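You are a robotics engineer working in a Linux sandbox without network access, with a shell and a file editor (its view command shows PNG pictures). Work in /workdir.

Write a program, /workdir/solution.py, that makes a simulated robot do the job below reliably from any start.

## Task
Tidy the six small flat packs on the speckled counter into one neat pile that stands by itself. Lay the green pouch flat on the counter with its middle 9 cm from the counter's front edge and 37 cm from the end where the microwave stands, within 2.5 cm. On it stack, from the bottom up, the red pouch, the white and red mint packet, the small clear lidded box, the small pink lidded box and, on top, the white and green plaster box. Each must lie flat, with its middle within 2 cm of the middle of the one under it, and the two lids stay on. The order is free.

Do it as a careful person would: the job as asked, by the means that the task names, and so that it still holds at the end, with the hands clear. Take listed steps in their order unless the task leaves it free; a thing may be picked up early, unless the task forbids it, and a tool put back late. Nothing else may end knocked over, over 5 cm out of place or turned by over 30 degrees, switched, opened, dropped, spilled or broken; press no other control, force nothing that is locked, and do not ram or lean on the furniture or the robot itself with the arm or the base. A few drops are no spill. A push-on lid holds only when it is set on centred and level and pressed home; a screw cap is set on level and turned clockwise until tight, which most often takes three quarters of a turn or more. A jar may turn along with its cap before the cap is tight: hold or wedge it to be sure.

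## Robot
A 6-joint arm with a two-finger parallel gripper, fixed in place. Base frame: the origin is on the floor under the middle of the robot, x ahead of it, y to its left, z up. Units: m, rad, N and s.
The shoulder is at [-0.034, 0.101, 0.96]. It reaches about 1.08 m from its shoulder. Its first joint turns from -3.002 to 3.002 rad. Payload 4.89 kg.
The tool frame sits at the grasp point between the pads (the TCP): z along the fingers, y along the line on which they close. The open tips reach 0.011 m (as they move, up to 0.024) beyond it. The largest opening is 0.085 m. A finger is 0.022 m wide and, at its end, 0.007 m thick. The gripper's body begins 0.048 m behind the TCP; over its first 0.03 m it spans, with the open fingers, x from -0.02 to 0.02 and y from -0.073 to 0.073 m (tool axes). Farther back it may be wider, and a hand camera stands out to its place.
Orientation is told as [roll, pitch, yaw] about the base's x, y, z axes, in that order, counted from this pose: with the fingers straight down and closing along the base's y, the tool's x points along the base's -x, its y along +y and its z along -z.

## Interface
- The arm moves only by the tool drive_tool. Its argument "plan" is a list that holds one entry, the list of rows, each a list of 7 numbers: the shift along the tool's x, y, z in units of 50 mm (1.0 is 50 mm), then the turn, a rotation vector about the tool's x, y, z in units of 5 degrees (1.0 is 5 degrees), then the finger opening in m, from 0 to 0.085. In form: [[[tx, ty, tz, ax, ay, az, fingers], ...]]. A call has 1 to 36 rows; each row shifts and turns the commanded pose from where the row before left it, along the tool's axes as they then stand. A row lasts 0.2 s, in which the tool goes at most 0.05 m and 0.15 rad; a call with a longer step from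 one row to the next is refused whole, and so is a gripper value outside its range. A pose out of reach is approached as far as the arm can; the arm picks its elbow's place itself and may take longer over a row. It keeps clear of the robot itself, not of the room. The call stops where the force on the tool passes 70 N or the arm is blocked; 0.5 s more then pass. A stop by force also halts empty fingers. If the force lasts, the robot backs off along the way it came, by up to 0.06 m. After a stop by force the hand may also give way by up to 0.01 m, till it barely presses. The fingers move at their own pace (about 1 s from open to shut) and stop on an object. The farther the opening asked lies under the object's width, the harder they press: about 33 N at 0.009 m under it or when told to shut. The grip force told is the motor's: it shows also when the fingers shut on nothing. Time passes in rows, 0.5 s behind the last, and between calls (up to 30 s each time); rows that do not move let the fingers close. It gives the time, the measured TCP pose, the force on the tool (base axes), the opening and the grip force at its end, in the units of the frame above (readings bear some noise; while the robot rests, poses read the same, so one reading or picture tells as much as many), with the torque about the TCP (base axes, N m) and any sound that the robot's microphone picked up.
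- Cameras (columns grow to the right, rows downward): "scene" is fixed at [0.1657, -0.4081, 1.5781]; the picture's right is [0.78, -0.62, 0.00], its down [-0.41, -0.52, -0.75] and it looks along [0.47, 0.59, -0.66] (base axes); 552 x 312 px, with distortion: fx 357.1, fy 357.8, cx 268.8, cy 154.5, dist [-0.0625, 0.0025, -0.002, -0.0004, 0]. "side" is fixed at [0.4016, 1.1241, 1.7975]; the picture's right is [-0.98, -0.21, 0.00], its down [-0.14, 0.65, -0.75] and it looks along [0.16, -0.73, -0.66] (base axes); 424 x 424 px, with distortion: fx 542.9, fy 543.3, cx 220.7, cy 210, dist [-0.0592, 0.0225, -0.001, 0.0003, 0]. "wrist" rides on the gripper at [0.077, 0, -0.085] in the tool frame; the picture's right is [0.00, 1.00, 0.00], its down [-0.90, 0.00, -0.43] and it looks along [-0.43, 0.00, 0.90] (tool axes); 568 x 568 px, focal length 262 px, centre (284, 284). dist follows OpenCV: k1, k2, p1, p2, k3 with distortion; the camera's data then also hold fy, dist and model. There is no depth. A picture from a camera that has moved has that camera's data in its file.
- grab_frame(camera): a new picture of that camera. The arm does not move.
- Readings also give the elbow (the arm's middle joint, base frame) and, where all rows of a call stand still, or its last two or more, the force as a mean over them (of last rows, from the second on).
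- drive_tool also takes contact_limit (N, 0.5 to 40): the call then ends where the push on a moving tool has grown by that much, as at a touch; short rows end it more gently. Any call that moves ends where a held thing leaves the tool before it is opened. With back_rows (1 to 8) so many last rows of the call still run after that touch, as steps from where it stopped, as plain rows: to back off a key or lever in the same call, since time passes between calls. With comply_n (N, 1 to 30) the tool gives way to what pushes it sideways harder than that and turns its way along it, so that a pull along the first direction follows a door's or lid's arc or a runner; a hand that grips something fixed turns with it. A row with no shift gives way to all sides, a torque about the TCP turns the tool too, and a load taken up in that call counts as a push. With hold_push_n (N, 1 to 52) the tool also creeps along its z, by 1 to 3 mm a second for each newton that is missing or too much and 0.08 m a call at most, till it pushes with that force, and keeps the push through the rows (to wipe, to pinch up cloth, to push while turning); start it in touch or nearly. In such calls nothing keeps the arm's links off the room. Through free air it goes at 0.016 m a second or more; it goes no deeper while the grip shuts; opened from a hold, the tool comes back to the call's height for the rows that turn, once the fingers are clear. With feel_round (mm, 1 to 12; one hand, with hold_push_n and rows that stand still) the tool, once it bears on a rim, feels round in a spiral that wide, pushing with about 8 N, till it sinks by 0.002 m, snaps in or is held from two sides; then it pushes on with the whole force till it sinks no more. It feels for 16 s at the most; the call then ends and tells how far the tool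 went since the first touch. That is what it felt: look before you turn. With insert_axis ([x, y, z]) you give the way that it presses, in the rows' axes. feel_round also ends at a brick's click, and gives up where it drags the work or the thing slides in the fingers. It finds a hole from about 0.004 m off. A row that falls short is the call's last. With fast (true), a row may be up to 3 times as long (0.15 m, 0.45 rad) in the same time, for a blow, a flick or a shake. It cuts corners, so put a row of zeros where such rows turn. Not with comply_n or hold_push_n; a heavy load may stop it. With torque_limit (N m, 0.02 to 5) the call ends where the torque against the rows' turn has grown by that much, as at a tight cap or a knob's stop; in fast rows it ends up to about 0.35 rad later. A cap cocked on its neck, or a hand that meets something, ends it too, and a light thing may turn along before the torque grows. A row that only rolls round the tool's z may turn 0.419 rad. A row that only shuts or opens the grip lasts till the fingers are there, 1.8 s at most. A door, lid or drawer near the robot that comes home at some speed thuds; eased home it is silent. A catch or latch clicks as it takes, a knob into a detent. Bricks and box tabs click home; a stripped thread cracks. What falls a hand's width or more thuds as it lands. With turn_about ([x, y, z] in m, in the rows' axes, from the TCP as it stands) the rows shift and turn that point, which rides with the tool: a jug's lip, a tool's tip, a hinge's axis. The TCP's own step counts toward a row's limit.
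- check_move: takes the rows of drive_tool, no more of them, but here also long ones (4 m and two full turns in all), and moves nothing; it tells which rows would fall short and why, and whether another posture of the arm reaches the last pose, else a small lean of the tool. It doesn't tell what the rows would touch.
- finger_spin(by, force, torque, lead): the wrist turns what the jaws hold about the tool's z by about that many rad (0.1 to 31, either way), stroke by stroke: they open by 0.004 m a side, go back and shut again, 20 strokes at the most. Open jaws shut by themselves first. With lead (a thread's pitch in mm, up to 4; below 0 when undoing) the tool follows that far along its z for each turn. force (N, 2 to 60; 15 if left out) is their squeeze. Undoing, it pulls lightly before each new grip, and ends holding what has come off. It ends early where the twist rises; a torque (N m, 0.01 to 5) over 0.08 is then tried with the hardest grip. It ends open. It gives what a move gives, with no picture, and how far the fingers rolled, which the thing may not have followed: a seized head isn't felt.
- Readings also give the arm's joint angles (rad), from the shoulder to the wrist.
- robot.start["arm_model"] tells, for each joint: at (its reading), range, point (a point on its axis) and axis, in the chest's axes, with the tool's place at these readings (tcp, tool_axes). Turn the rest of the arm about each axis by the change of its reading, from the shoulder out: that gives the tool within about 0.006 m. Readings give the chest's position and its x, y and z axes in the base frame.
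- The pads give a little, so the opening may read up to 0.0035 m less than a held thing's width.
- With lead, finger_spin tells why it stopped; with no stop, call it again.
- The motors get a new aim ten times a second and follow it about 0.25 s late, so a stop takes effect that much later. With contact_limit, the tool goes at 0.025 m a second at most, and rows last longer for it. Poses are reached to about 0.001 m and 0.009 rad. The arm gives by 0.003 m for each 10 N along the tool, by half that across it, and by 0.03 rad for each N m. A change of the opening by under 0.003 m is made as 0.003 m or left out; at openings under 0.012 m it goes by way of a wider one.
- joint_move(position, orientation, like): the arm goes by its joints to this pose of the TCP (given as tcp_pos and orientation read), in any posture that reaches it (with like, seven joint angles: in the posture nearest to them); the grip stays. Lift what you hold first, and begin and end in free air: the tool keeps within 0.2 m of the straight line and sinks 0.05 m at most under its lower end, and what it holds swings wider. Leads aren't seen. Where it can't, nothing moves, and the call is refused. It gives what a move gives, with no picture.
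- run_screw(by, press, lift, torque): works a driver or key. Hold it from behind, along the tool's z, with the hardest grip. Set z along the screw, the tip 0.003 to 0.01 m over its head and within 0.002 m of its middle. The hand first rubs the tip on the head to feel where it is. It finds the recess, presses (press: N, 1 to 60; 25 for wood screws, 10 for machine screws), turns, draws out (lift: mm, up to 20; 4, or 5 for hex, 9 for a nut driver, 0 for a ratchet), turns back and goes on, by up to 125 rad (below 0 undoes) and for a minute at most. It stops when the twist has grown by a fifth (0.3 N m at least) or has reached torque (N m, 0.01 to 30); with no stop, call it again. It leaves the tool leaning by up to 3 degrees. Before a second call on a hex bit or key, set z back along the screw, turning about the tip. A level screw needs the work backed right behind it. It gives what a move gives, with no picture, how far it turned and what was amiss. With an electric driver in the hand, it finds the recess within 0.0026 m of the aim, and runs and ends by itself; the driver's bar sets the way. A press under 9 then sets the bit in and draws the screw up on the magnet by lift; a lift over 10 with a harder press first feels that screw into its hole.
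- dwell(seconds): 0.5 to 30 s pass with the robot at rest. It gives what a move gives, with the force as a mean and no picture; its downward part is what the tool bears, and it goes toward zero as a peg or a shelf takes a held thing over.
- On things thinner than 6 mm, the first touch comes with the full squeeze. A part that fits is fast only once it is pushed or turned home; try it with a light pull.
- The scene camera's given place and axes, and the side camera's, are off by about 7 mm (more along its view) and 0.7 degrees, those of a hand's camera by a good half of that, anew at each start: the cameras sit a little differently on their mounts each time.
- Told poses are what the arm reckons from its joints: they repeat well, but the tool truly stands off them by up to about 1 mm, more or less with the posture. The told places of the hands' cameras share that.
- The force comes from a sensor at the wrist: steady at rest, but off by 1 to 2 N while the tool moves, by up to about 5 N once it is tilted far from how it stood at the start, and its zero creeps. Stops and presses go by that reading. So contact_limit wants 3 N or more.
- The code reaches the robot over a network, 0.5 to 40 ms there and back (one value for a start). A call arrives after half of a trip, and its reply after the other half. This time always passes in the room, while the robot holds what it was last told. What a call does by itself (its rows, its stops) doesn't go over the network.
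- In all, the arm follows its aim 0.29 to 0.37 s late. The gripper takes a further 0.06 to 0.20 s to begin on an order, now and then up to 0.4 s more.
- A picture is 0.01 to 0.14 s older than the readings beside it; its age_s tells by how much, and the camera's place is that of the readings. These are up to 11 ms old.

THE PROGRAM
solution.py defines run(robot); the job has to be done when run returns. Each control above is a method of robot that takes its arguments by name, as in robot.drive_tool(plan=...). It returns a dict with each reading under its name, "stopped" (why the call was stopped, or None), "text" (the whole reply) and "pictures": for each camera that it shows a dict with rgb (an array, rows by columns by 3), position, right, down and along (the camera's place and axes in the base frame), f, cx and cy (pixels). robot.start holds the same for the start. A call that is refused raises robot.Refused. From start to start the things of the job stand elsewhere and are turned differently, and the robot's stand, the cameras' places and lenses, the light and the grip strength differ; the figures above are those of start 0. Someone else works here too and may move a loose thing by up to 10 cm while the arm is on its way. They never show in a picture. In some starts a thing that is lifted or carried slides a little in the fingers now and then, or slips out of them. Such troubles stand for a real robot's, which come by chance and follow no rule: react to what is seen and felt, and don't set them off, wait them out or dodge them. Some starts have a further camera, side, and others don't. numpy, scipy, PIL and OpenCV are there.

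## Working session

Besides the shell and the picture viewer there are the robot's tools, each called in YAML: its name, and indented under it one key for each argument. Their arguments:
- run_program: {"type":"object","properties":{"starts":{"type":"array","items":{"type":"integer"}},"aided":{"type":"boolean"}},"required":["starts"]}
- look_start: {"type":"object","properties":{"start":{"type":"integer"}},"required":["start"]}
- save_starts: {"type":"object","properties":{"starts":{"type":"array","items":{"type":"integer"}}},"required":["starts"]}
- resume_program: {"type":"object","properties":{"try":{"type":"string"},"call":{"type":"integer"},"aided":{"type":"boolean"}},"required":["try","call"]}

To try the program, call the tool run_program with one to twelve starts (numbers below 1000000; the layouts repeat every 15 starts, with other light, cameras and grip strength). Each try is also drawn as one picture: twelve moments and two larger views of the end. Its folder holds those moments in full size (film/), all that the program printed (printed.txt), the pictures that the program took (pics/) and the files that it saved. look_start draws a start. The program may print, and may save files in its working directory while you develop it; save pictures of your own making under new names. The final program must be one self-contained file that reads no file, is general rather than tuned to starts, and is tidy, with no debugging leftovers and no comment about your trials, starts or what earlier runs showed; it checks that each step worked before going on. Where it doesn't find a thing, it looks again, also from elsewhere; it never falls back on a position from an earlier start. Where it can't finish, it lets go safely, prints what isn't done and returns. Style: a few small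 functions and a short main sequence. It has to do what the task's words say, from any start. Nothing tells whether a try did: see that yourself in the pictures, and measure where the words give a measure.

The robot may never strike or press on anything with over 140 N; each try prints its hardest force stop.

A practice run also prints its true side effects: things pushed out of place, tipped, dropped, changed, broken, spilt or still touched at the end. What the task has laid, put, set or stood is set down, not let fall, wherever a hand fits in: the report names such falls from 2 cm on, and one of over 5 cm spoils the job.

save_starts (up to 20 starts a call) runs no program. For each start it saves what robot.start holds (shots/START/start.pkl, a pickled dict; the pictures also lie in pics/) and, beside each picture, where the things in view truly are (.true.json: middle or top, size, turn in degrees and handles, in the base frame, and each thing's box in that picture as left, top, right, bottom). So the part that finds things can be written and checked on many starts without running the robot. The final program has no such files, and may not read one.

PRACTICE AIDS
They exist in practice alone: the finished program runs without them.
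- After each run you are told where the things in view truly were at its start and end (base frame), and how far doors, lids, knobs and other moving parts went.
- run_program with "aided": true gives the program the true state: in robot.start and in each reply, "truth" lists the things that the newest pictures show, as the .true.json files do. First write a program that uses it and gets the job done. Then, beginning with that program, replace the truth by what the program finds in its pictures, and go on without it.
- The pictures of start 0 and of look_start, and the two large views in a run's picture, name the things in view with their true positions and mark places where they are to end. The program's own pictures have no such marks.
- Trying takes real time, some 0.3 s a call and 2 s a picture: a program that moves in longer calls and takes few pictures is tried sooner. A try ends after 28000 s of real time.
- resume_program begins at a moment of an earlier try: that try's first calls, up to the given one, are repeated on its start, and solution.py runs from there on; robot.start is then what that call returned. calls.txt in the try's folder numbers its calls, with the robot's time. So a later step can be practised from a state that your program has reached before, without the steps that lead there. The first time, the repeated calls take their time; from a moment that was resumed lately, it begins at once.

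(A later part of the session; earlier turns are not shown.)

```bash
cd /workdir; cat src/p1_core.py src/p3_plan.py
```

```text
"""Stack the six flat packs on the counter.

Lengths are in metres and angles in degrees. Once the counter is found, all places are in its
frame: the origin is the top's front corner at the microwave end, x runs into the counter, y along
it towards that end, z up.

A spot is where a pack lies: [x, y, z of its underside, direction of its long side].
A stance is a pose of the hand: [x, y, z of the TCP, heading, lean]. The fingers lean from the
vertical towards the heading, and the line on which they close is always level.
"""
from collections import namedtuple
from itertools import combinations, dropwhile, islice, product

import cv2
import numpy as np
from scipy.optimize import least_squares
from scipy.spatial.transform import Rotation
from scipy.stats import siegelslopes


class Pack(namedtuple("Pack", "name length width height squeeze bar colour marks", defaults=(None, None))):
    """A pack's outer size, how far under its width the fingers close, and what it looks like.

    A match counts if its score is over the bar. The colour is the chroma by which the pack differs
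    from the counter. A white pack bears it only in its printed marks: (from and to along its
    length, width, strength).
    """

    @property
    def half(self):
        return np.array([self.length, self.width, self.height]) / 2

    @property
    def thin(self):
        return self.height < 0.01

    @property
    def goal(self):
        return np.r_[PILE, sum(pack.height for pack in PACKS[:PACKS.index(self)]), 0]


GREEN = Pack("green pouch", 0.110, 0.075, 0.007, 0.013, 0.25, (-0.18, -0.28))
RED = Pack("red pouch", 0.110, 0.075, 0.007, 0.013, 0.25, (0.74, -0.35))
MINT = Pack("mint packet", 0.100, 0.060, 0.008, 0.005, 0.2, (0.28, -0.08),
            ((0.034, 0.05, 0.06, 0.9), (0.009, 0.028, 0.05, 0.6), (-0.02, -0.002, 0.022, 0.5)))
CLEAR = Pack("clear box", 0.093, 0.078, 0.036, 0.005, 0.45)
PINK = Pack("pink box", 0.083, 0.073, 0.030, 0.005, 0.25, (0.42, 0.4))
PLASTER = Pack("plaster box", 0.075, 0.060, 0.018, 0.005, 0.12, (-0.08, -0.025),
               ((-0.0375, -0.03, 0.06, 1), (0.007, 0.02, 0.05, 0.6)))
PACKS = (GREEN, RED, MINT, CLEAR, PINK, PLASTER)

PILE = np.array([0.09, -0.37])
WORKTOP = (0, 0.33, -0.95, 0)  # the x and y range in which there is room for packs
OPEN = 0.085
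MARGIN = 0.005

# What is built in around the work place, as x, y and z ranges in the counter's frame.
KITCHEN = np.array([
    [0.194, 0.532, -0.517, -0.025, 0.012, 0.290],  # microwave
    [0.149, 0.194, -0.382, -0.366, 0.060, 0.245],  # its handle
    [0.164, 0.194, -0.484, -0.434, 0.132, 0.182],  # its dial
    [0.188, 0.194, -0.500, -0.418, 0.038, 0.060],  # its buttons
    [0.280, 0.562, -0.870, -0.610, 0.012, 0.320],  # air fryer
    [0.212, 0.282, -0.760, -0.720, 0.058, 0.148],  # its handle
    [0.262, 0.282, -0.805, -0.675, 0.210, 0.250],  # its dials
    [0.060, 0.337, -1.070, -0.900, 0.000, 0.190],  # toaster
    [0.037, 0.072, -1.040, -0.945, 0.020, 0.180],  # its controls
    [-0.02, 0.612, 0.0300, 0.6000, -0.85, 0.025],  # chest fridge
    [0.292, 0.612, -1.500, 0.0000, 0.550, 1.200],  # wall cupboards
])
FIXTURES = np.c_[(KITCHEN[:, ::2] + KITCHEN[:, 1::2]) / 2, np.diff(KITCHEN)[:, ::2] / 2,
                 np.zeros(len(KITCHEN))]
COUNTER = np.array([0.3, -1.0, -0.405, 0.3, 1.0, 0.4, 0.0])

# Stances for the camera: to calibrate it, and to look for the packs (further rounds if one is missing).
CALIBRATION = [[0.04, -0.15, 0.14, -70, 10], [0.04, -0.25, 0.14, 70, 10], [0.06, -0.15, 0.2, 0, 25],
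               [0.06, -0.37, 0.2, 0, 25], [0.08, -0.6, 0.22, 0, 0]]
LOOKOUTS = [[[0.06, y, 0.2, 0, lean] for y, lean in ((-0.76, 25), (-0.58, 25), (-0.15, 25), (-0.37, 10))],
            [[0.08, y, 0.14, 0, 40] for y in (-0.25, -0.48, -0.66, -0.82)],
            [[0.05, y, 0.17, heading, 25] for y, heading in ((-0.8, 30), (-0.62, -30), (-0.47, 30), (-0.27, -30), (-0.1, 0))]]


class Setback(Exception):
    """A step did not work; the job goes on from a new look."""


# ---------------------------------------------------------------- geometry

def wrap(angle):
    """The same axis direction, between -90 and 90."""
    return (angle + 90) % 180 - 90


def turned(angle):
    """The matrix (or matrices) of a turn about the vertical."""
    return Rotation.from_rotvec(np.multiply.outer(angle, [0.0, 0.0, 1.0]), degrees=True).as_matrix()


def tool_axes(stance):
    angles = np.stack([-stance[..., 4], stance[..., 3]], -1)
    return Rotation.from_euler("yz", angles, degrees=True).as_matrix() * [-1, 1, -1]


def finger_reach(opening):
    return np.interp(opening, [0, 0.04, 0.06, 0.075, OPEN], [0.0238, 0.0224, 0.0187, 0.0144, 0.011])


def tips_at(point, heading, lean, opening):
    """The stance with the fingertips over the point and their lowest edge at its height."""
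    reach, tilt = finger_reach(opening), np.radians(lean)
    offset = [-(reach - 0.005) * np.sin(tilt), 0, reach * np.cos(tilt) + 0.011 * np.sin(tilt)]
    return np.r_[point + turned(heading) @ offset, heading, lean]


def backed_off(stance, rise):
    """The stance drawn back along the fingers until it is higher by rise."""
    along = tool_axes(stance)[:, 2]
    return stance + np.r_[along * rise / along[2], 0, 0]


def shifted(place, x=0.0, y=0.0, z=0.0):
    return place + np.r_[x, y, z, np.zeros(len(place) - 3)]


def between(stops, step=0.01, turn=5.0):
    """Stances or spots in small steps along the straight legs that join the stops."""
    steps = [stops[0]]
    for a, b in zip(stops, stops[1:]):
        count = max(np.linalg.norm((b - a)[:3]) / step, np.linalg.norm((b - a)[3:]) / turn, 1)
        steps += list(np.linspace(a, b, int(np.ceil(count)) + 1)[1:])
    return np.array(steps)


def around(spot, reach):
    """The area (x from, x to, y from, y to) within reach of the spot."""
    return np.repeat(spot[:2], 2) + [-reach, reach] * 2


def overlapping(pack, spot, spots, reach=-0.004):
    """Those of the other packs that lie over or under this one, or within reach of it."""
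    def outline(p, s, extra):
        return tuple(1000 * s[:2]), tuple(2000 * (p.half[:2] + extra)), s[3]

    own = outline(pack, spot, reach)
    return {p: s for p, s in spots.items()
            if p.name != pack.name and cv2.rotatedRectangleIntersection(own, outline(p, s, 0))[0]}


def hand_balls(stances, opening):
    """Balls [x, y, z, radius] that cover the fingers, the gripper's body and its camera."""
    reach, half = finger_reach(opening), opening / 2
    balls = [(0, 0, -back, 0.054) for back in (0.125, 0.15, 0.175, 0.2)]
    balls += [(0.04 * np.cos(a), 0.04 * np.sin(a), -0.085, 0.015) for a in np.radians(range(0, 360, 20))]
    for side in (-1, 1):
        for x in (-1, 1):
            balls += [(0.007 * x, side * (half + 0.0035), reach - back, 0.004) for back in (0.004, 0.011)]
            balls += [(0.005 * x, side * (half + 0.007), reach - back, 0.008) for back in (0.02, 0.03)]
        balls += [(0, side * (0.8 * half + 0.011), reach - 0.048, 0.017),
                  (0, side * (0.7 * half + 0.026), -0.05, 0.019),
                  (0, side * (0.3 * half + 0.042), -0.072, 0.019),
                  (0.078, side * 0.008, -0.1, 0.019)]
    balls = np.array(balls)
    centres = stances[:, None, :3] + balls[:, :3] @ tool_axes(stances).transpose(0, 2, 1)
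    return np.dstack([centres, np.tile(balls[:, 3], (len(stances), 1))])


def wrist_balls(stances, shoulder):
    """Balls that cover the three wrist joints, or None if the arm cannot take a stance well."""
    along = tool_axes(stances)[:, :, 2]
    third = stances[:, :3] - 0.242 * along
    out = third - shoulder
    swing = np.arctan2(out[:, 1], out[:, 0]) - np.arcsin(0.134 / np.hypot(out[:, 0], out[:, 1]))
    across = np.stack([-np.sin(swing), np.cos(swing), 0 * swing], -1)
    link = np.cross(along, across)
    link /= np.linalg.norm(link, axis=1, keepdims=True)
    second = third - 0.1 * link
    first = second - 0.127 * across
    if np.linalg.norm(first - shoulder, axis=1).max() > 0.805 or abs((along * across).sum(1)).max() > 0.6:
        return None
    centres = np.stack([third, third - 0.02 * along, (second + third) / 2, second - 0.02 * link,
                        (first + second) / 2, first - 0.025 * across], 1)
    return np.dstack([centres, np.full(centres.shape[:2], 0.05)])


def pack_balls(pack, spots):
    """Points (balls without a radius) along the upper and lower rim of a pack."""
    rim = [p for t in np.linspace(-1, 1, 9) for p in ((t, -1), (t, 1), (-1, t), (1, t))]
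    points = np.array([(u, v, w) for u, v in rim for w in (0.4, 2)]) * pack.half
    points = spots[:, None, :3] + points @ turned(spots[:, 3]).transpose(0, 2, 1)
    return np.dstack([points, np.zeros(points.shape[:2])])


def obstacles(spots, but=None):
    """Boxes [middle, half size, direction]. What may be set down on is lowered by the margin."""
    packs = [np.r_[shifted(s, z=p.height / 2 - MARGIN)[:3], p.half + [0.003, 0.003, 0], s[3]]
             for p, s in spots.items() if p != but]
    return np.vstack([FIXTURES, COUNTER, *packs])


def gap(balls, boxes):
    """The least distance between any of the balls and any of the boxes."""
    balls = balls.reshape(-1, 4)
    local = (balls[:, :3] - boxes[:, None, :3]) @ turned(boxes[:, 6])
    outside = np.maximum(abs(local) - boxes[:, None, 3:6], 0)
    return (np.linalg.norm(outside, axis=-1) - balls[:, 3]).min()


# ---------------------------------------------------------------- the arm

class Arm:
    """Moves the hand from stance to stance in the counter's frame."""

    def __init__(self, robot):
        self.robot = robot
        self.origin, self.bearing = np.zeros(3), 0.0
        self.mount = np.zeros(6)  # the wrist camera's shift and turn from its told place
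        self.tint = np.zeros(2)  # the counter's chroma in that camera
        self.opening = OPEN
        self.reading = robot.start
        self.aim = self.measured_axes()

    def local(self, point):
        return (np.asarray(point) - self.origin) @ turned(self.bearing)

    def measured_axes(self):
        return Rotation.from_euler("xyz", self.reading["orientation"]).as_matrix() * [-1, 1, -1]

    @property
    def stance(self):
        axes = turned(-self.bearing) @ self.aim
        heading = np.arctan2(-axes[0, 1], axes[1, 1])
        lean = np.arctan2(-axes[2, 0], -axes[2, 2])
        return np.r_[self.local(self.reading["tcp_pos"]), np.degrees([heading, lean])]

    @property
    def shoulder(self):
        start = self.robot.start
        return self.local(np.add(start["chest position"], start["arm_model"]["point"][0]))

    def clearance(self, stops, opening, boxes):
        stances = between(stops)
        wrist = wrist_balls(stances, self.shoulder)
        return -1 if wrist is None else gap(np.hstack([hand_balls(stances, opening), wrist]), boxes)

    def drive(self, rows, **options):
        for first in range(0, len(rows), 36):
            self.reading = self.robot.drive_tool(plan=[rows[first:first + 36]], **options)
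            if self.reading["stopped"]:
                break

    def move(self, target, step=0.03, touch=None):
        """Go straight to the stance. With touch (N), stop at a contact; tells whether it arrived."""
        stances = between([self.stance, target], step, 6.0)
        axes = [turned(-self.bearing) @ self.aim, *tool_axes(stances[1:])]
        rows = [np.r_[(q - p)[:3] @ a / 0.05, Rotation.from_matrix(a.T @ b).as_rotvec(degrees=True) / 5,
                      self.opening].tolist()
                for p, q, a, b in zip(stances, stances[1:], axes, axes[1:])]
        self.drive(rows, **({"contact_limit": touch} if touch else {}))
        self.aim = turned(self.bearing) @ axes[-1]
        askew = Rotation.from_matrix(self.aim.T @ self.measured_axes()).magnitude() > 0.025
        if askew:
            self.aim = self.measured_axes()
        return not (self.reading["stopped"] or askew or np.linalg.norm((self.stance - target)[:3]) > 0.01)

    def go(self, *stops, **options):
        for stop in stops:
            if not self.move(stop, **options):
                raise Setback(f"a move ended early ({self.reading['stopped'] or 'out of reach'})")

    def set_fingers(self, opening):
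        self.opening = float(opening)
        self.drive([[0.0] * 6 + [self.opening]])

    def pause(self):
        self.set_fingers(self.opening)

    def weigh(self):
        """The upward force on the hand at rest."""
        self.pause()
        return self.reading["force"][2]

    def holds(self, span):
        return self.reading["grip_width"] < span + 0.003 and self.reading["grip_force"] > 1.5


# ---------------------------------------------------------------- planning

Carry = namedtuple("Carry", "hover opening span grip squeeze way place")
Slide = namedtuple("Slide", "hover opening start end")
Shove = namedtuple("Shove", "hover opening start end")


def lane(stance):
    """A stance high over the counter's front edge, where the hand can travel and turn freely."""
    return np.r_[0.02, stance[1], 0.17, stance[3:]]


def carry_way(pack, spot, goal, spots, berth):
    """Spots through which a held pack goes: just over what is within the berth, up only beside the goal."""
    front = min(spot[0], max(goal[0], PILE[0]))
    beside = np.clip(spot[1], goal[1] - 0.13, goal[1] + 0.13)
    way = np.array([spot, [front, *spot[1:]], [front, spot[1], 0, goal[3]], [front, beside, 0, goal[3]],
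                    [front, beside, 0, goal[3]], goal])
    for legs, floor in ((way[:4], spot[2]), (way[4:], goal[2])):
        tops = [s[2] + p.height + 0.008 for at in between(legs, 0.02, 15)
                for p, s in overlapping(pack, at, spots, berth).items()]
        legs[:, 2] = max(way[0, 2], floor + 0.015, *tops)
    return [*way, goal]


def grasps(pack, spot):
    """Ways to pinch a pack, the plainest first: its outline along the hand, heading, lean, offset."""
    outlines = [(pack, 0), (pack._replace(length=pack.width, width=pack.length), 90)]
    leans = (5, 15) if pack.thin else (5, 15, 25)
    ways = [(lean + 1000 * back + abs(heading) / 10 + turn / 2, outline, heading, lean, back)
            for (outline, turn), lean, back in product(outlines, leans, (0, 0.008, 0.016, 0.024))
            for heading in wrap(spot[3] + turn) + np.array([-180, 0, 180])
            if outline.width < OPEN - 0.005 and abs(heading) < 110 and back < outline.length / 4]
    return [way[1:] for way in sorted(ways)]


def plan_carry(arm, pack, spot, goal, spots):
    """The first grasp with which the pack gets from its spot to the goal without touching anything."""
    boxes = obstacles(spots, but=pack)
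    for (outline, heading, lean, back), play in product(grasps(pack, spot), (0.02, 0.012)):
        def holding(at, squeeze=pack.squeeze):
            tips = at[:3] + turned(at[3]) @ [-back, 0, max(0.001, pack.height - 0.017)]
            return tips_at(tips, at[3], lean, outline.width - squeeze)

        start, opening = np.r_[spot[:3], heading], min(outline.width + play, OPEN)
        grip, place = holding(start, 0), holding(goal)
        hover = backed_off(grip, 0.06)
        if any(arm.clearance(stops, opening, boxes) < MARGIN
               for stops in ([grip], [place, backed_off(place, 0.06)], [lane(hover), hover, grip])):
            continue
        for berth in (0.012, 0.045, 0.1):
            way = carry_way(outline, start, goal, spots, berth)
            stances = [holding(at) for at in way]
            if (arm.clearance([grip, *stances], outline.width, boxes) > MARGIN
                    and gap(pack_balls(outline, between(way)), boxes) > MARGIN / 2):
                return Carry(hover, opening, outline.width, grip, holding(start), stances[:-1], place)
    return None


def can_stroke(arm, stances, opening, boxes):
    """Whether the hand can come down to the first stance, go through all of them and leave again."""
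    hover, leave = backed_off(stances[0], 0.05), backed_off(stances[-1], 0.05)
    return all(arm.clearance(stops, opening, boxes) > MARGIN
               for stops in (stances, [lane(hover), hover, stances[0]], [stances[-1], leave, lane(leave)]))


def can_slide(pack, spot, end, boxes):
    """Whether the pack stays on the counter on its way to the end, and gets no nearer to anything."""
    room = min(MARGIN, gap(pack_balls(pack, spot[None]), boxes) - 0.001)
    return (end[0] > min(0.055, spot[0] - 0.01) and end[1] < -0.04
            and gap(pack_balls(pack, between([spot, end])), boxes) > room)


def presses(arm, pack, spot, boxes):
    """Ways in which two fingertips can press on a pack, the plainest first: (opening, stance)."""
    ways = product((0, 20, -20, 40, -40, 60, -60), (10, 20, 30, 40, 48, 55), np.arange(0, 0.045, 0.008),
                   (pack.width - 0.02, 0.02, 0.002))
    for heading, lean, back, opening in sorted(ways, key=lambda w: abs(w[0]) / 2 + w[1] + 1000 * (w[2] - w[3])):
        tips = [[-back, side * (opening / 2 + 0.004), 0] for side in (-1, 1)] @ turned(-heading)
        start = tips_at(spot[:3] + tips.mean(0) + [0, 0, pack.height], heading, lean, opening)
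        on_pack = (abs(tips @ turned(spot[3])) < pack.half - [0.006, 0.005, 0]).all()
        if on_pack and can_stroke(arm, [start], opening, boxes):
            yield opening, start


def plan_slide(arm, pack, goal, spots):
    """The shortest slide after which the pack can be carried, even if it lags behind the fingers."""
    spot, boxes = spots[pack], obstacles(spots, but=pack)
    starts = list(islice(presses(arm, pack, spot, boxes), 12))
    shifts = np.array(list(product(np.arange(-0.21, 0.07, 0.03), np.arange(-0.12, 0.13, 0.03), [0],
                                   (0, 25, -25, 50, -50))))
    for shift in shifts[np.argsort(np.hypot(shifts[:, 0], 1.5 * shifts[:, 1]) + abs(shifts[:, 3]) / 300)]:
        end = spot + shift
        if not (starts and end[0] < max(spot[0] + 0.001, 0.12) and can_slide(pack, spot, end, boxes)
                and all(plan_carry(arm, pack, at, goal, spots) for at in (spot + 0.7 * shift, end))):
            continue
        for opening, start in starts:
            stop = np.r_[end[:3] + turned(shift[3]) @ (start[:3] - spot[:3]), start[3] + shift[3], start[4]]
            if can_stroke(arm, [start, stop], opening, boxes):
                return Slide(backed_off(start, 0.05), opening, start, stop)
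    raise Setback(f"there is no way to take the {pack.name}")


def plan_shove(arm, pack, spots):
    """The shortest push on a pack's raised side that gets it off what it leans on."""
    spot = spots[pack] * [1, 1, 0, 1]
    under = overlapping(pack, spot, spots, 0.004)
    beside = obstacles({p: s for p, s in spots.items() if p not in under}, but=pack)
    levels = sorted(s[2] + p.height + 0.002 for p, s in spots.items() if p != pack)
    for length, side in product(np.arange(0.02, 0.12, 0.01), range(4)):
        ahead = turned(spot[3] + 90 * side)[:, 0]
        end = shifted(spot, *length * ahead)
        if overlapping(pack, end, under, 0.008) or not can_slide(pack, spot, end, beside):
            continue
        for level, lean, heading in product(levels, (5, 20, 35), (0, 30, -30, 60, -60)):
            rim = spot[:3] - (pack.half[side % 2] + 0.007) * ahead + [0, 0, level]
            start, stop = (tips_at(rim + way * ahead, heading, lean, 0) for way in (-0.015 - pack.height / 2, length))
            if can_stroke(arm, [start, stop], 0, obstacles(spots, but=pack)):
                return Shove(backed_off(start, 0.05), 0, start, stop)
    raise Setback(f"there is no way to get the {pack.name} to lie flat")


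def lies_flat(pack, spots):
    """Whether the pack lies on the counter, or with its middle on the highest pack under it."""
    spot = spots[pack]
    return spot[2] == 0 or any(
        s[2] + p.height > spot[2] - 0.001 and (abs((spot - s)[:3] @ turned(s[3])) < p.half + pack.height / 4)[:2].all()
        for p, s in overlapping(pack, spot, spots).items())


def plan_move(arm, pack, goal, spots):
    """Carry the pack to the goal or, where the fingers cannot take it, bring it to where they can."""
    spot, flat = spots[pack], lies_flat(pack, spots)
    if flat or pack.thin:
        plan = plan_carry(arm, pack, spot * [1, 1, flat, 1], goal, spots)
        if plan:
            return plan
    return plan_shove(arm, pack, spots) if spot[2] else plan_slide(arm, pack, goal, spots)


def next_move(arm, left, spots):
    """The pack to move and its goal: the next one onto the pile, unless another is in the way there."""
    def fits(pack, goal):
        return (all(s[2] + p.height < goal[2] + 0.001 for p, s in overlapping(pack, goal, spots, 0.003).items())
                and plan_carry(arm, pack, goal, goal, spots))

    if fits(left[0], left[0].goal):
        return left[0], left[0].goal
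    for pack in sorted(spots.keys() & left[1:], key=lambda p: np.linalg.norm(spots[p][:2] - PILE))[:1]:
        for y in sorted(np.arange(-0.85, -0.05, 0.03), key=lambda y: abs(y - spots[pack][1])):
            if abs(y - PILE[1]) > 0.14 and fits(pack, np.array([0.08, y, 0, 0])):
                return pack, np.array([0.08, y, 0, 0])
    raise Setback(f"there is no room for the {left[0].name} on the pile")
```

```bash
cd /workdir; cat src/p4_main.py; cat dev/trace.py dev/drop.py dev/build.sh
```

```text
# ---------------------------------------------------------------- looking round

def look_from(arm, stance):
    """A view from the stance, or from as near to it as the arm gets."""
    arm.move(np.array(stance, float))
    return View(arm)


def travel(arm, target, opening, spots):
    """Bring the empty hand to the stance: directly if there is room, else along the front edge."""
    room = min(0.02, np.linalg.norm((target - arm.stance)[:3]) / 3)
    if arm.clearance([arm.stance, target], max(arm.opening, opening), obstacles(spots)) < room:
        arm.go(lane(arm.stance))
        arm.opening = opening
        arm.go(lane(target))
    arm.opening = opening
    arm.go(target)


def find_corner(arm, lean):
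    """Follow the counter's front edge to its end, and return a view of that corner."""
    stance = np.r_[shifted(arm.stance, z=0.03)[:3], 0, lean]
    first = look_from(arm, stance)
    second = look_from(arm, shifted(stance, y=-np.copysign(0.05, arm.reading["tcp_pos"][1])))
    find_level(arm, first, second)
    at_end, ahead = find_edges(arm, [second]), 0
    for _ in range(10):
        over_corner = at_end
        view = look_from(arm, [0.08, -0.15 if at_end else ahead, 0.24, 0, 0])
        at_end, ahead = find_edges(arm, [view]), 0.2
        if at_end and over_corner:
            return view
    raise Setback("the counter's end is not in view")


def find_counter(arm):
    """Put the arm's frame on the counter's corner and calibrate the camera; tells whether that worked."""
    for lean in (20, 35, 5):
        try:
            corner = find_corner(arm, lean)
            views = [look_from(arm, stance) for stance in CALIBRATION]
            calibrate(arm, [corner, *views[:-1]])
            if find_edges(arm, [corner, views[-1]]):
                return True
        except Setback as setback:
            print(f"Looking again: {setback}")
    return False


def still_to_stack(spots):
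    return list(dropwhile(lambda p: p in spots and np.linalg.norm((spots[p] - p.goal)[:3] * [1, 1, 3]) < 0.008, PACKS))


def survey(arm, known):
    """Look along the counter, from further places while a pack is missing, and tell where they lie."""
    views = []
    for stances in LOOKOUTS:
        for stance in np.array(stances):
            if arm.clearance([stance, lane(stance)], OPEN, obstacles(known)) > 0.01:
                travel(arm, stance, OPEN, known)
                views.append(View(arm))
        spots = take_stock(views, known)
        if len(spots) == len(PACKS):
            return spots
    for pack in list(known)[-1:] + still_to_stack(spots)[:1]:
        if pack not in spots:
            raise Setback(f"the {pack.name} is not in view")
    return spots


def look_closer(arm, pack, spots):
    """The pack's spot as seen from just over it, provided that it has not been moved."""
    views, spot = [View(arm)], spots[pack]
    (near, score), (_, best) = (locate(pack, views, spots, spot[2], around(spot, reach)) for reach in (0.008, 0.11))
    if score < max(pack.bar, best - 0.05):
        raise Setback(f"the {pack.name} is no longer where it was")
    return near


# ---------------------------------------------------------------- handling

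def press(arm, unloaded, lowest):
    """Lower the hand by millimetres until it bears on something; tells whether it does."""
    while arm.reading["force"][2] < unloaded + 3:
        if arm.stance[2] < lowest or not arm.move(shifted(arm.stance, z=-0.001)):
            return False
    return True


def slide(arm, plan):
    """Press two fingertips on the pack and draw it over the counter; False if it is felt too high."""
    try:
        if not all(arm.move(stance, touch=6) for stance in (backed_off(plan.start, 0.008), shifted(plan.start, z=0.003))):
            return False
        unloaded = arm.weigh()
        for stance in between([plan.start, plan.end], 0.02, 10)[1:]:
            if not press(arm, unloaded, plan.end[2] - 0.004):
                raise Setback("there is no pack under the fingers")
            arm.go(np.r_[stance[:2], arm.stance[2], stance[3:]], step=0.005, touch=12)
        return True
    finally:
        arm.move(shifted(arm.stance, z=0.006))
        arm.move(backed_off(arm.stance, 0.045))


def shove(arm, plan):
    """Push the pack sideways with shut fingers."""
    try:
        arm.go(plan.start, plan.end, step=0.005, touch=8)
    finally:
        arm.move(backed_off(arm.stance, 0.05))


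def grip(arm, pack, plan):
    """Close the fingers up to the pack, then squeeze it with their tips kept at one height."""
    arm.go(backed_off(plan.grip, pack.height / 2 + 0.008), touch=8)
    arm.go(plan.grip, step=0.003, touch=6)
    arm.move(plan.grip)
    arm.set_fingers(plan.span)
    arm.opening = plan.span - pack.squeeze
    arm.move(plan.squeeze)
    for _ in range(6):
        width = arm.reading["grip_width"]
        arm.pause()
        if arm.holds(plan.span) and abs(arm.reading["grip_width"] - width) < 0.0003:
            return
    raise Setback(f"the fingers did not get hold of the {pack.name}")


def set_down(arm, stance, depth):
    """Lower what is held until it rests, at most to depth under the stance; tells whether it does."""
    unloaded = arm.weigh()
    arm.move(shifted(stance, z=0.003), step=0.002, touch=5)
    return press(arm, unloaded, stance[2] - depth)


def carry(arm, pack, plan):
    """Take the pack to its place. If it cannot be set down there, put it back."""
    passed = []
    try:
        grip(arm, pack, plan)
        for stance in plan.way:
            arm.go(stance, step=0.02 if passed else 0.005)
            passed.append(stance)
            if not arm.holds(plan.span):
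                raise Setback(f"the {pack.name} slipped out of the fingers")
        if not set_down(arm, plan.place, 0.005):
            raise Setback(f"there is nothing to set the {pack.name} on")
    except Setback:
        if arm.holds(plan.span):
            all(arm.move(stance, step=0.02) for stance in reversed(passed))
            set_down(arm, np.r_[arm.stance[:2], plan.squeeze[2], arm.stance[3:]], 0.1)
        raise
    finally:
        arm.set_fingers(plan.opening)
        arm.move(backed_off(arm.stance, 0.05), step=0.015)


def move_pack(arm, pack, goal, spots):
    """Go to the pack, look again, and move it. The spots then list it last, where it should be."""
    spots[pack] = spots.pop(pack)
    plan = plan_move(arm, pack, goal, spots)
    if not isinstance(plan, Shove):
        travel(arm, plan.hover, plan.opening, spots)
        spots[pack] = look_closer(arm, pack, spots)
        plan = plan_move(arm, pack, goal, spots)
    travel(arm, plan.hover, plan.opening, spots)
    if isinstance(plan, Slide) and not slide(arm, plan):
        plan = plan_shove(arm, pack, spots)
        travel(arm, plan.hover, plan.opening, spots)
    if isinstance(plan, Shove):
        shove(arm, plan)
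    elif isinstance(plan, Carry):
        spots[pack] = goal
        carry(arm, pack, plan)


def stack(arm):
    """Stack the packs, with a look at the counter after every step; tells which ones are left."""
    spots, left = {}, PACKS
    for _ in range(30):
        try:
            spots = survey(arm, spots)
            left = still_to_stack(spots)
            if not left:
                break
            move_pack(arm, *next_move(arm, left, spots), spots)
        except Setback as setback:
            print(f"Looking again: {setback}")
    return left


def run(robot):
    arm = Arm(robot)
    left = stack(arm) if find_counter(arm) else PACKS
    if left:
        print("Not done. Still to be stacked:", ", ".join(pack.name for pack in left))
    else:
        print("The pile is complete.")


import pickle as _pk, builtins as _b, time as _t
np.set_printoptions(precision=4,suppress=True,linewidth=200)
_LOG=open('log.txt','w'); _SHOTS=[]; _S={'arm':None,'truth':{},'tag':('start',),'corner':None}
def log(*a):
    _b.print(f"{_S['arm'].reading['t']:6.1f}" if _S['arm'] else '',*a,file=_LOG); _LOG.flush()
def print(*a): log('!!',*a); _b.print(*a)
def _things(r):
    t=r.get('truth') or []; return t['things'] if isinstance(t,dict) else t
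def _truth(things):
    out={}
    for t in things:
        if 'size' not in t or 'centre' not in t: continue
        c=np.array(t['centre']); n=t['name']
        pack={'kelp pouch':GREEN,'chilli pouch':RED,'mint packet':MINT,'plaster box':PLASTER}.get(n)
        if pack: out[pack]=np.r_[c[:2],c[2]-pack.height/2-0.0002,wrap(t['yaw']+90),t.get('tilt',0)]
        if n=='food box lid':
            pack=CLEAR if t['size'][0]>0.088 else PINK
            out[pack]=np.r_[c[:2],c[2]+0.004-pack.height,wrap(t['yaw']),t.get('tilt',0)]
    return out
def _err(p,s):
    if p not in _S['truth']: return ''
    t=_S['truth'][p]; a=_S['arm']; d=np.r_[(s[:3]-a.local(t[:3]))*1000,wrap(s[3]-t[3]+a.bearing)]
    return ' err '+' '.join(f'{x:.0f}' for x in d)+(f' TILT {t[4]}' if t[4]>1 else '')+(' BAD' if abs(d).max()>4.5 else '')
_Arm=Arm
class Arm(_Arm):
    def __init__(s,robot):
        super().__init__(robot); _S['arm']=s; _S['truth'].update(_truth(_things(robot.start)))
        if PINK in _S['truth']: _S['corner']=np.r_[_S['truth'][PINK][:2]-[0.082,-0.8],0.85]
    def drive(s,rows,**o):
        super().drive(rows,**o)
        if s.reading['stopped']: log('   stopped',s.reading['stopped'][:70],s.stance,s.reading['force'])
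_View=View
class View(_View):
    def __init__(s,arm):
        robot=arm.robot
        class R:
            def __getattr__(_,k): return getattr(robot,k)
            def grab_frame(_,**k):
                r=robot.grab_frame(**k); _S['seen']=_truth(_things(r)); _S['truth'].update(_S['seen']); return r
        arm.robot=R(); super().__init__(arm); arm.robot=robot
        pic=dict(s.picture); pic['rgb']=cv2.imencode('.png',pic['rgb'])[1]
        pic.update(tag=_S['tag'],stance=arm.stance,opening=arm.opening,origin=arm.origin.copy(),bearing=arm.bearing,mount=arm.mount.copy(),tint=arm.tint,t=arm.reading['t'],truth={p.name:np.r_[arm.local(v[:3]),v[3]-arm.bearing] for p,v in _S['seen'].items()})
        _SHOTS.append(pic)
def _wrap(name,before=None,after=None):
    f=globals()[name]
    def g(*a,**k):
        if before: before(*a,**k)
        r=f(*a,**k)
        if after: after(r,*a,**k)
        return r
    globals()[name]=g
def _tag(*t): _S['tag']=t
_wrap('find_edges',after=lambda r,arm,v:log('edges',r,arm.origin if _S['corner'] is None else ((arm.origin-_S['corner'])*1000).round(1),round(arm.bearing,2)))
_wrap('survey',before=lambda arm,k:_tag('survey',{p.name:s for p,s in k.items()}))
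_SC={}
_wrap('locate',after=lambda r,p,*a:_SC.setdefault(p,[]).append(round(r[1],2)))
_wrap('take_stock',before=lambda *a:_SC.clear(),after=lambda r,v,k:log('stock',len(v),*[f"\n          {p.name:12} {r[p] if p in r else 'MISSING'} {_SC.get(p)}{_err(p,r[p]) if p in r else ''}" for p in PACKS if p not in r or p not in k or abs((r[p]-k[p])[:3]).max()>0.003 or 'BAD' in _err(p,r[p]) or (p in _SC and (max(_SC[p])<p.bar+0.12 or r[p][2]>0))]))
_wrap('look_closer',before=lambda arm,p,s:(_SC.clear(),_tag('hover',p.name,{q.name:v for q,v in s.items()})),after=lambda r,arm,p,s:log('closer',r,_SC[p],_err(p,r)))
_wrap('plan_move',after=lambda r,arm,p,g,s:log('plan',p.name,type(r).__name__,r.hover,r.opening,(r.end-r.start) if not isinstance(r,Carry) else r.span))
_wrap('grip',after=lambda r,arm,p,plan:log('gripped',arm.reading['grip_width'],arm.reading['grip_force'],arm.reading['force']))
_wrap('set_down',after=lambda r,arm,st,d:log('set down',r,((arm.stance-st)[:3]*1000).round(1),arm.reading['force'],arm.reading['grip_width']))
_wrap('slide',after=lambda r,arm,plan:log('slid',r))
_wrap('shove',after=lambda r,arm,plan:log('shoved',plan.start,plan.end-plan.start))
_run=run
def run(robot):
    try: _run(robot)
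    finally: _pk.dump(_SHOTS,open('shots.pkl','wb'))

_D={(0.37, 0.47, 1.11): (None, 0.072, -0.062, -0.07, -0.075, -0.06), (0.47, -0.28, 1.09): (None, None, None, -0.035, None, -0.04), (0.55, -0.08, 1.09): (None, None, -0.33, -0.06, -0.062, -0.05), (0.4, 0.2, 1.17): (None, None, -0.04, -0.043, None, -0.045)}
_carry=carry; _done=set(); _spots={}
_wrap('move_pack',before=lambda arm,p,g,s:_spots.update(s))
def carry(arm,pack,plan):
    here=arm.robot.start['tcp_pos']; dy=_D[min(_D,key=lambda k:np.linalg.norm(np.subtract(k,here)))][PACKS.index(pack)]
    if pack in _done or dy is None: return _carry(arm,pack,plan)
    y=(_spots[RED][1] if pack==GREEN else PILE[1])+dy
    try:
        grip(arm,pack,plan)
        for i,st in enumerate(plan.way):
            a=arm.stance
            if i>1 and (a[1]-y)*(st[1]-y)<0:
                arm.go(a+(st-a)*(y-a[1])/(st[1]-a[1]),step=0.02); _done.add(pack); raise Setback(f'TEST DROP {pack.name} {dy}')
            arm.go(st,step=0.02 if i else 0.005)
        _done.add(pack); raise Setback('TEST DROP at the end')
    finally:
        arm.set_fingers(plan.opening); arm.move(backed_off(arm.stance,0.05),step=0.015)
#!/bin/bash
cd /workdir; cat src/p1_core.py src/p2_vision.py src/p3_plan.py src/p4_main.py "$@" > solution.py; python -c "compile(open('solution.py').read(),'s','exec')"; wc -l solution.py
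```

```bash
cd /workdir; dev/build.sh; cat src/p2_vision.py
```

```text
890 solution.py


# ---------------------------------------------------------------- pictures

def blurred(image, sigma):
    return cv2.GaussianBlur(image, (0, 0), sigma)


def grid(area, z, cell):
    """Level points over the area (x from, x to, y from, y to); rows go with x, columns with y."""
    x, y = np.meshgrid(np.arange(*area[:2], cell), np.arange(*area[2:], cell), indexing="ij")
    return np.dstack([x, y, np.full_like(x, z)])


class View:
    """A picture of the wrist camera, and how its pixels relate to the counter's frame."""

    def __init__(self, arm):
        arm.pause()
        self.arm, self.picture = arm, arm.robot.grab_frame(camera="wrist")["pictures"]["wrist"]
        self.image = np.log(blurred(np.float32(self.picture["rgb"]), 0.6) + 8)
        self.centre = np.array([self.picture["cx"], self.picture["cy"]]) - 0.5
        right, down = (np.indices(self.image.shape[1::-1]).T - self.centre).T / self.picture["f"]
        between_fingers = (abs(right) < 4 * arm.opening - 0.03) & (down < 0.68)
        self.free = np.uint8((down < 0.09) | between_fingers).T.copy()

    def pose(self):
        """The camera's place and its axes (as columns), corrected for how it sits on its mount."""
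        told = Rotation.from_matrix(np.transpose([self.picture[k] for k in ("right", "down", "along")]))
        axes = (told * Rotation.from_rotvec(self.arm.mount[3:])).as_matrix()
        place = self.picture["position"] + told.apply(self.arm.mount[:3])
        return self.arm.local(place), turned(-self.arm.bearing) @ axes

    def pixels(self, points):
        place, axes = self.pose()
        seen = (points - place) @ axes
        return np.float32(seen[..., :2] / np.maximum(seen[..., 2:], 0.005) * self.picture["f"] + self.centre)

    def rays(self, pixels):
        return np.insert((pixels - self.centre) / self.picture["f"], 2, 1, axis=-1) @ self.pose()[1].T

    def on_counter(self, pixels):
        place, rays = self.pose()[0], self.rays(pixels)
        return place - rays * place[2] / np.minimum(rays[..., 2:], -0.01)

    def sample(self, points):
        """The colours (logarithms) at a grid of points, and which of them are in free view."""
        pixels = self.pixels(points)
        return (cv2.remap(self.image, pixels, None, cv2.INTER_LINEAR, borderMode=cv2.BORDER_REPLICATE),
                cv2.remap(self.free, pixels, None, cv2.INTER_NEAREST) > 0)

    def unhindered(self, points, z):
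        """Whether the sight lines through the points come down to level z over the counter."""
        place = self.pose()[0]
        lines = np.float32((points - place) * (z - place[2]) / (points[..., 2:] - place[2])).T + 1e-9
        free = (place[0] + lines[0] > 0.002) & (place[1] + lines[1] < -0.002)
        for box in KITCHEN:
            walls = np.float32(box.reshape(3, 2).T + [[-0.003], [0.003]] - place)[..., None, None] / lines
            free &= np.maximum(walls.min(0).max(0), 0) > np.minimum(walls.max(0).min(0), 1)
        return free.T


def grain(colours, size):
    """The fine pattern of light and dark, without shadows."""
    grey = colours.mean(2)
    return grey - blurred(grey, size)


def chroma(colours):
    """Red against green and blue against green: what stays the same in light and shade."""
    return colours[..., ::2] - colours[..., 1:2]


# ---------------------------------------------------------------- finding the counter

def agreement(first, second, points):
    """Where two views show the same pattern at the points, as they do on a real surface."""
    (a, in_a), (b, in_b) = first.sample(points), second.sample(points)
    a, b = grain(a, 2), grain(b, 2)
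    return in_a & in_b & (blurred(a * b, 3) > 0.4 * blurred(a * a + b * b, 3) + 0.0005)


def find_level(arm, first, second):
    """Put the origin on the largest patterned level surface ahead of the hand, and note its tint."""
    place = first.pose()[0]
    levels = [grid((0, 2 * drop, -drop, drop), -drop, drop / 100) + place for drop in np.arange(0.2, 0.6, 0.005)]
    points = max((points[agreement(first, second, points)] for points in levels), key=len)
    if len(points) < 2000:
        raise Setback("the counter is not in view")
    arm.tint = np.median(chroma(first.sample(points[None])[0])[0], axis=0)
    arm.origin = arm.origin + turned(arm.bearing) @ [np.percentile(points[:, 0], 25), place[1], points[0, 2]]


def speckled(view, points):
    """Which points of a millimetre grid show the counter's stone, and which are in view."""
    colours, seen = view.sample(points)
    plain = np.linalg.norm(blurred(chroma(colours), 1) - view.arm.tint, axis=2) < 0.17
    mottled = cv2.cornerMinEigenVal(blurred(colours.mean(2), 1), 21) > 2.5e-4
    stone = cv2.morphologyEx(np.uint8(seen & plain & mottled), cv2.MORPH_OPEN, np.ones((13, 13)))
    patches = cv2.connectedComponents(stone)[1]
    return patches == 1 + np.bincount(patches.ravel(), minlength=2)[1:].argmax(), seen


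def find_edges(arm, views):
    """Put the frame on the counter's front edge, and on its end if the first view shows that."""
    front, end = [], None
    for view in reversed(views):
        points = grid((-0.25, 0.25, -0.5, 0.5), 0, 0.001) + [0, view.pose()[0][1], 0]
        stone, seen = speckled(view, points)
        columns = np.flatnonzero(stone.sum(0) > 25)
        if len(columns) < 150:
            raise Setback("the counter is not in view")
        rows = stone.argmax(0)[columns]
        front += list(points[rows, columns][::5])
        beyond = seen[int(np.median(rows)), columns[-1] + 30:].any()
        end = points[0, columns[-1], 1] + 0.003 if beyond else None  # the rounded rim hides the last bit
    slope, x = siegelslopes(*np.transpose(front)[:2])
    y = views[0].pose()[0][1] if end is None else end
    arm.origin = arm.origin + turned(arm.bearing) @ [x + slope * y, y, 0]
    arm.bearing -= np.degrees(np.arctan(slope))
    return end is not None


def shared_marks(first, second):
    """Pixel pairs at which two views show the same speckles of the counter."""
    points = grid((0.005, 0.18, -0.9, -0.005), 0, 0.001)
    (a, in_a), (b, in_b) = first.sample(points), second.sample(points)
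    a, b = (np.uint8(np.clip(128 + 200 * grain(colours, 12), 0, 255)) for colours in (a, b))
    marks = cv2.goodFeaturesToTrack(a, 150, 0.05, 12, mask=cv2.erode(np.uint8(in_a & in_b), np.ones((25, 25))))
    if marks is None:
        return np.zeros((2, 0, 2))
    there = cv2.calcOpticalFlowPyrLK(a, b, marks, None, winSize=(25, 25), maxLevel=2)[0]
    back = cv2.calcOpticalFlowPyrLK(b, a, there, None, winSize=(25, 25), maxLevel=2)[0]
    sure = np.linalg.norm(back - marks, axis=2)[:, 0] < 0.3
    return [view.pixels(points[0, 0] + 0.001 * np.c_[found[sure, 0, ::-1], np.zeros(sure.sum())])
            for view, found in ((first, marks), (second, there))]


def calibrate(arm, views):
    """Fit the camera's seat on its mount and the counter's height, so that all views agree."""
    def misfit(values):
        arm.mount, arm.origin[2] = values[:6], values[6]
        apart = [(a.on_counter(in_a) - b.on_counter(in_b))[:, :2].ravel() for a, b, in_a, in_b in pairs]
        return np.concatenate([*apart, arm.mount / 20]) * 1000

    for spread in (1.0, 0.3):
        pairs = [(a, b, *shared_marks(a, b)) for a, b in combinations(views, 2)]
        fit = least_squares(misfit, np.r_[arm.mount, arm.origin[2]], loss="cauchy", f_scale=spread, x_scale=0.001)
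    if len(fit.fun) < 300 or np.median(abs(misfit(fit.x))) > 0.5:
        raise Setback("the views of the counter do not agree")


# ---------------------------------------------------------------- finding the packs

def local_mean(values, weights, sigma, doubt=1e-4):
    """The mean of the weighted values near each point; it tends to 0 where weights are under doubt."""
    if values.ndim == 3:
        return np.dstack([local_mean(layer, weights, sigma, doubt) for layer in cv2.split(values)])
    return blurred(values * weights, sigma) / (blurred(np.float32(weights), sigma) + doubt)


def likeness(pack, view, points, z, cell):
    """How much each point of a grid looks like the pack (1 at the most), and which are in view."""
    colours, seen = view.sample(points)
    seen &= view.unhindered(points, z)
    hue = blurred(chroma(colours), 0.001 / cell) - view.arm.tint
    vivid = np.linalg.norm(hue, axis=2)
    plain = seen & (vivid < 0.15)
    hue -= local_mean(hue, plain & (grain(colours, 0.01 / cell) > 0), 0.015 / cell, doubt=0.05)
    if not pack.colour:  # clear plastic veils the speckles and is faintly blue at its walls
        rough = np.sqrt(local_mean(grain(colours, 0.004 / cell) ** 2, seen, 0.002 / cell))
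        smooth = (2 - 2.5 * rough / (local_mean(rough, plain, 0.04 / cell) + 1e-4)).clip(0, 1)
        blue = hue[..., 1] - hue[..., 0]
        match = 0.2 + 0.6 * smooth + 12 * (blue - blurred(blue, 0.006 / cell)) - 10 * np.maximum(vivid - 0.2, 0)
        return match.clip(0, 1), seen
    relative = (blurred(hue, 0.0015 / cell) @ [1, 1j]) / complex(*pack.colour)
    match = (2 * relative.real - 3 * np.maximum(abs(relative.imag) - 0.1, 0) - 0.2).clip(0, 1)
    if pack.marks:  # what is dark speaks for the pack in its colour, and against it in any other
        grey = blurred(colours.mean(2), 0.002 / cell)
        dark = cv2.dilate(grey, np.ones((int(0.02 / cell) | 1,) * 2)) - grey
        match = (1.5 * match - 0.5) * (dark / 0.7).clip(0, 1)
    return match, seen


def pattern(pack, direction, cell):
    """The likeness that the pack would show, and the area in which that is expected."""
    size = int(0.075 / cell)
    u, v = (np.indices((2 * size + 1,) * 2).T - size).dot(turned(direction)[:2, :2] * cell).T

    def patch(start, end, width):
        inside = np.minimum(np.minimum(u - start, end - u), width / 2 - abs(v))
        return np.clip(0.5 + inside / (2 * cell), 0, 1)

    marks = pack.marks or [(-pack.length / 2, pack.length / 2, pack.width, 1)]
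    length, width = 2 * pack.half[:2] + (0 if pack.marks else 0.012)
    return sum(mark[3] * patch(*mark[:3]) for mark in marks), patch(-length / 2, length / 2, width)


def best_match(pack, views, others, area, z, directions, cell):
    """The spot at height z in the area that fits the views best, and a score of up to 1."""
    reach = int(0.075 / cell) * cell
    points = grid(np.add(area, [-reach, reach + cell] * 2), z + pack.height * (1 if pack.marks else 0.9), cell)
    total, weight = 0, 1e-9
    for view in views:
        match, seen = likeness(pack, view, points, z, cell)
        nearness = seen / np.linalg.norm(points - view.pose()[0], axis=2) ** 6
        total, weight = total + match * nearness, weight + nearness
    match, seen = total / weight, weight > 1
    for other, spot in others.items():
        if other != pack and spot[2] + other.height > z + 0.001:
            seen &= (abs((points - spot[:3]) @ turned(spot[3]))[..., :2] > other.half[:2] + 0.002).any(2)
    shown = np.float32(np.dstack([2 * match * seen, -0.5 * seen, -0.5 * match ** 2 * seen]))
    found = []
    for direction in directions:
        expected, within = pattern(pack, direction, cell)
        scores = cv2.matchTemplate(shown, np.float32(np.dstack([expected, expected ** 2, within])), cv2.TM_CCORR)
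        _, score, _, (column, row) = cv2.minMaxLoc(scores / (expected ** 2).sum())
        found.append((score, area[0] + row * cell, area[2] + column * cell, z, direction))
    return np.array(max(found)[1:]), max(found)[0]


def locate(pack, views, others, z, area):
    """Search the area coarsely, then finely: the best spot and its score."""
    spot, _ = best_match(pack, views, others, area, z, range(0, 360 if pack.marks else 180, 6), 0.003)
    spot, score = best_match(pack, views, others, around(spot, 0.006), z, spot[3] + np.arange(-6, 7), 0.001)
    return np.r_[spot[:3], wrap(spot[3])], score


def take_stock(views, known):
    """Where the packs are, listed from the bottom up. One that is covered lies where it was last seen.

    The last one known was handled last, so it may have come down on any of the others.
    """
    found, spots = {}, {}
    for pack in [p for p in PACKS if p not in known] + list(known)[::-1]:
        lower = {p: s for p, s in known.items() if p != pack and p not in found}
        if pack in known and overlapping(pack, known[pack], found):
            found[pack] = known[pack]
            continue
        others = {p: s for p, s in lower.items() if PACKS.index(p) < PACKS.index(pack)} | found
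        beneath = overlapping(pack, known[pack], lower) if found and pack in known else lower
        searches = [(0, WORKTOP)] + [(s[2] + p.height, around(s, 0.08)) for p, s in beneath.items()]
        spot, score = max((locate(pack, views, others, *search) for search in searches), key=lambda fit: fit[1])
        if score > pack.bar:
            found[pack] = spot
    for pack, spot in reversed(found.items()):
        z = max((s[2] + p.height for p, s in overlapping(pack, spot, spots).items()), default=0)
        if abs(z - spot[2]) > 0.001:
            spot = locate(pack, views, found, z, around(spot, 0.02))[0]
        spots[pack] = spot
    return spots
```

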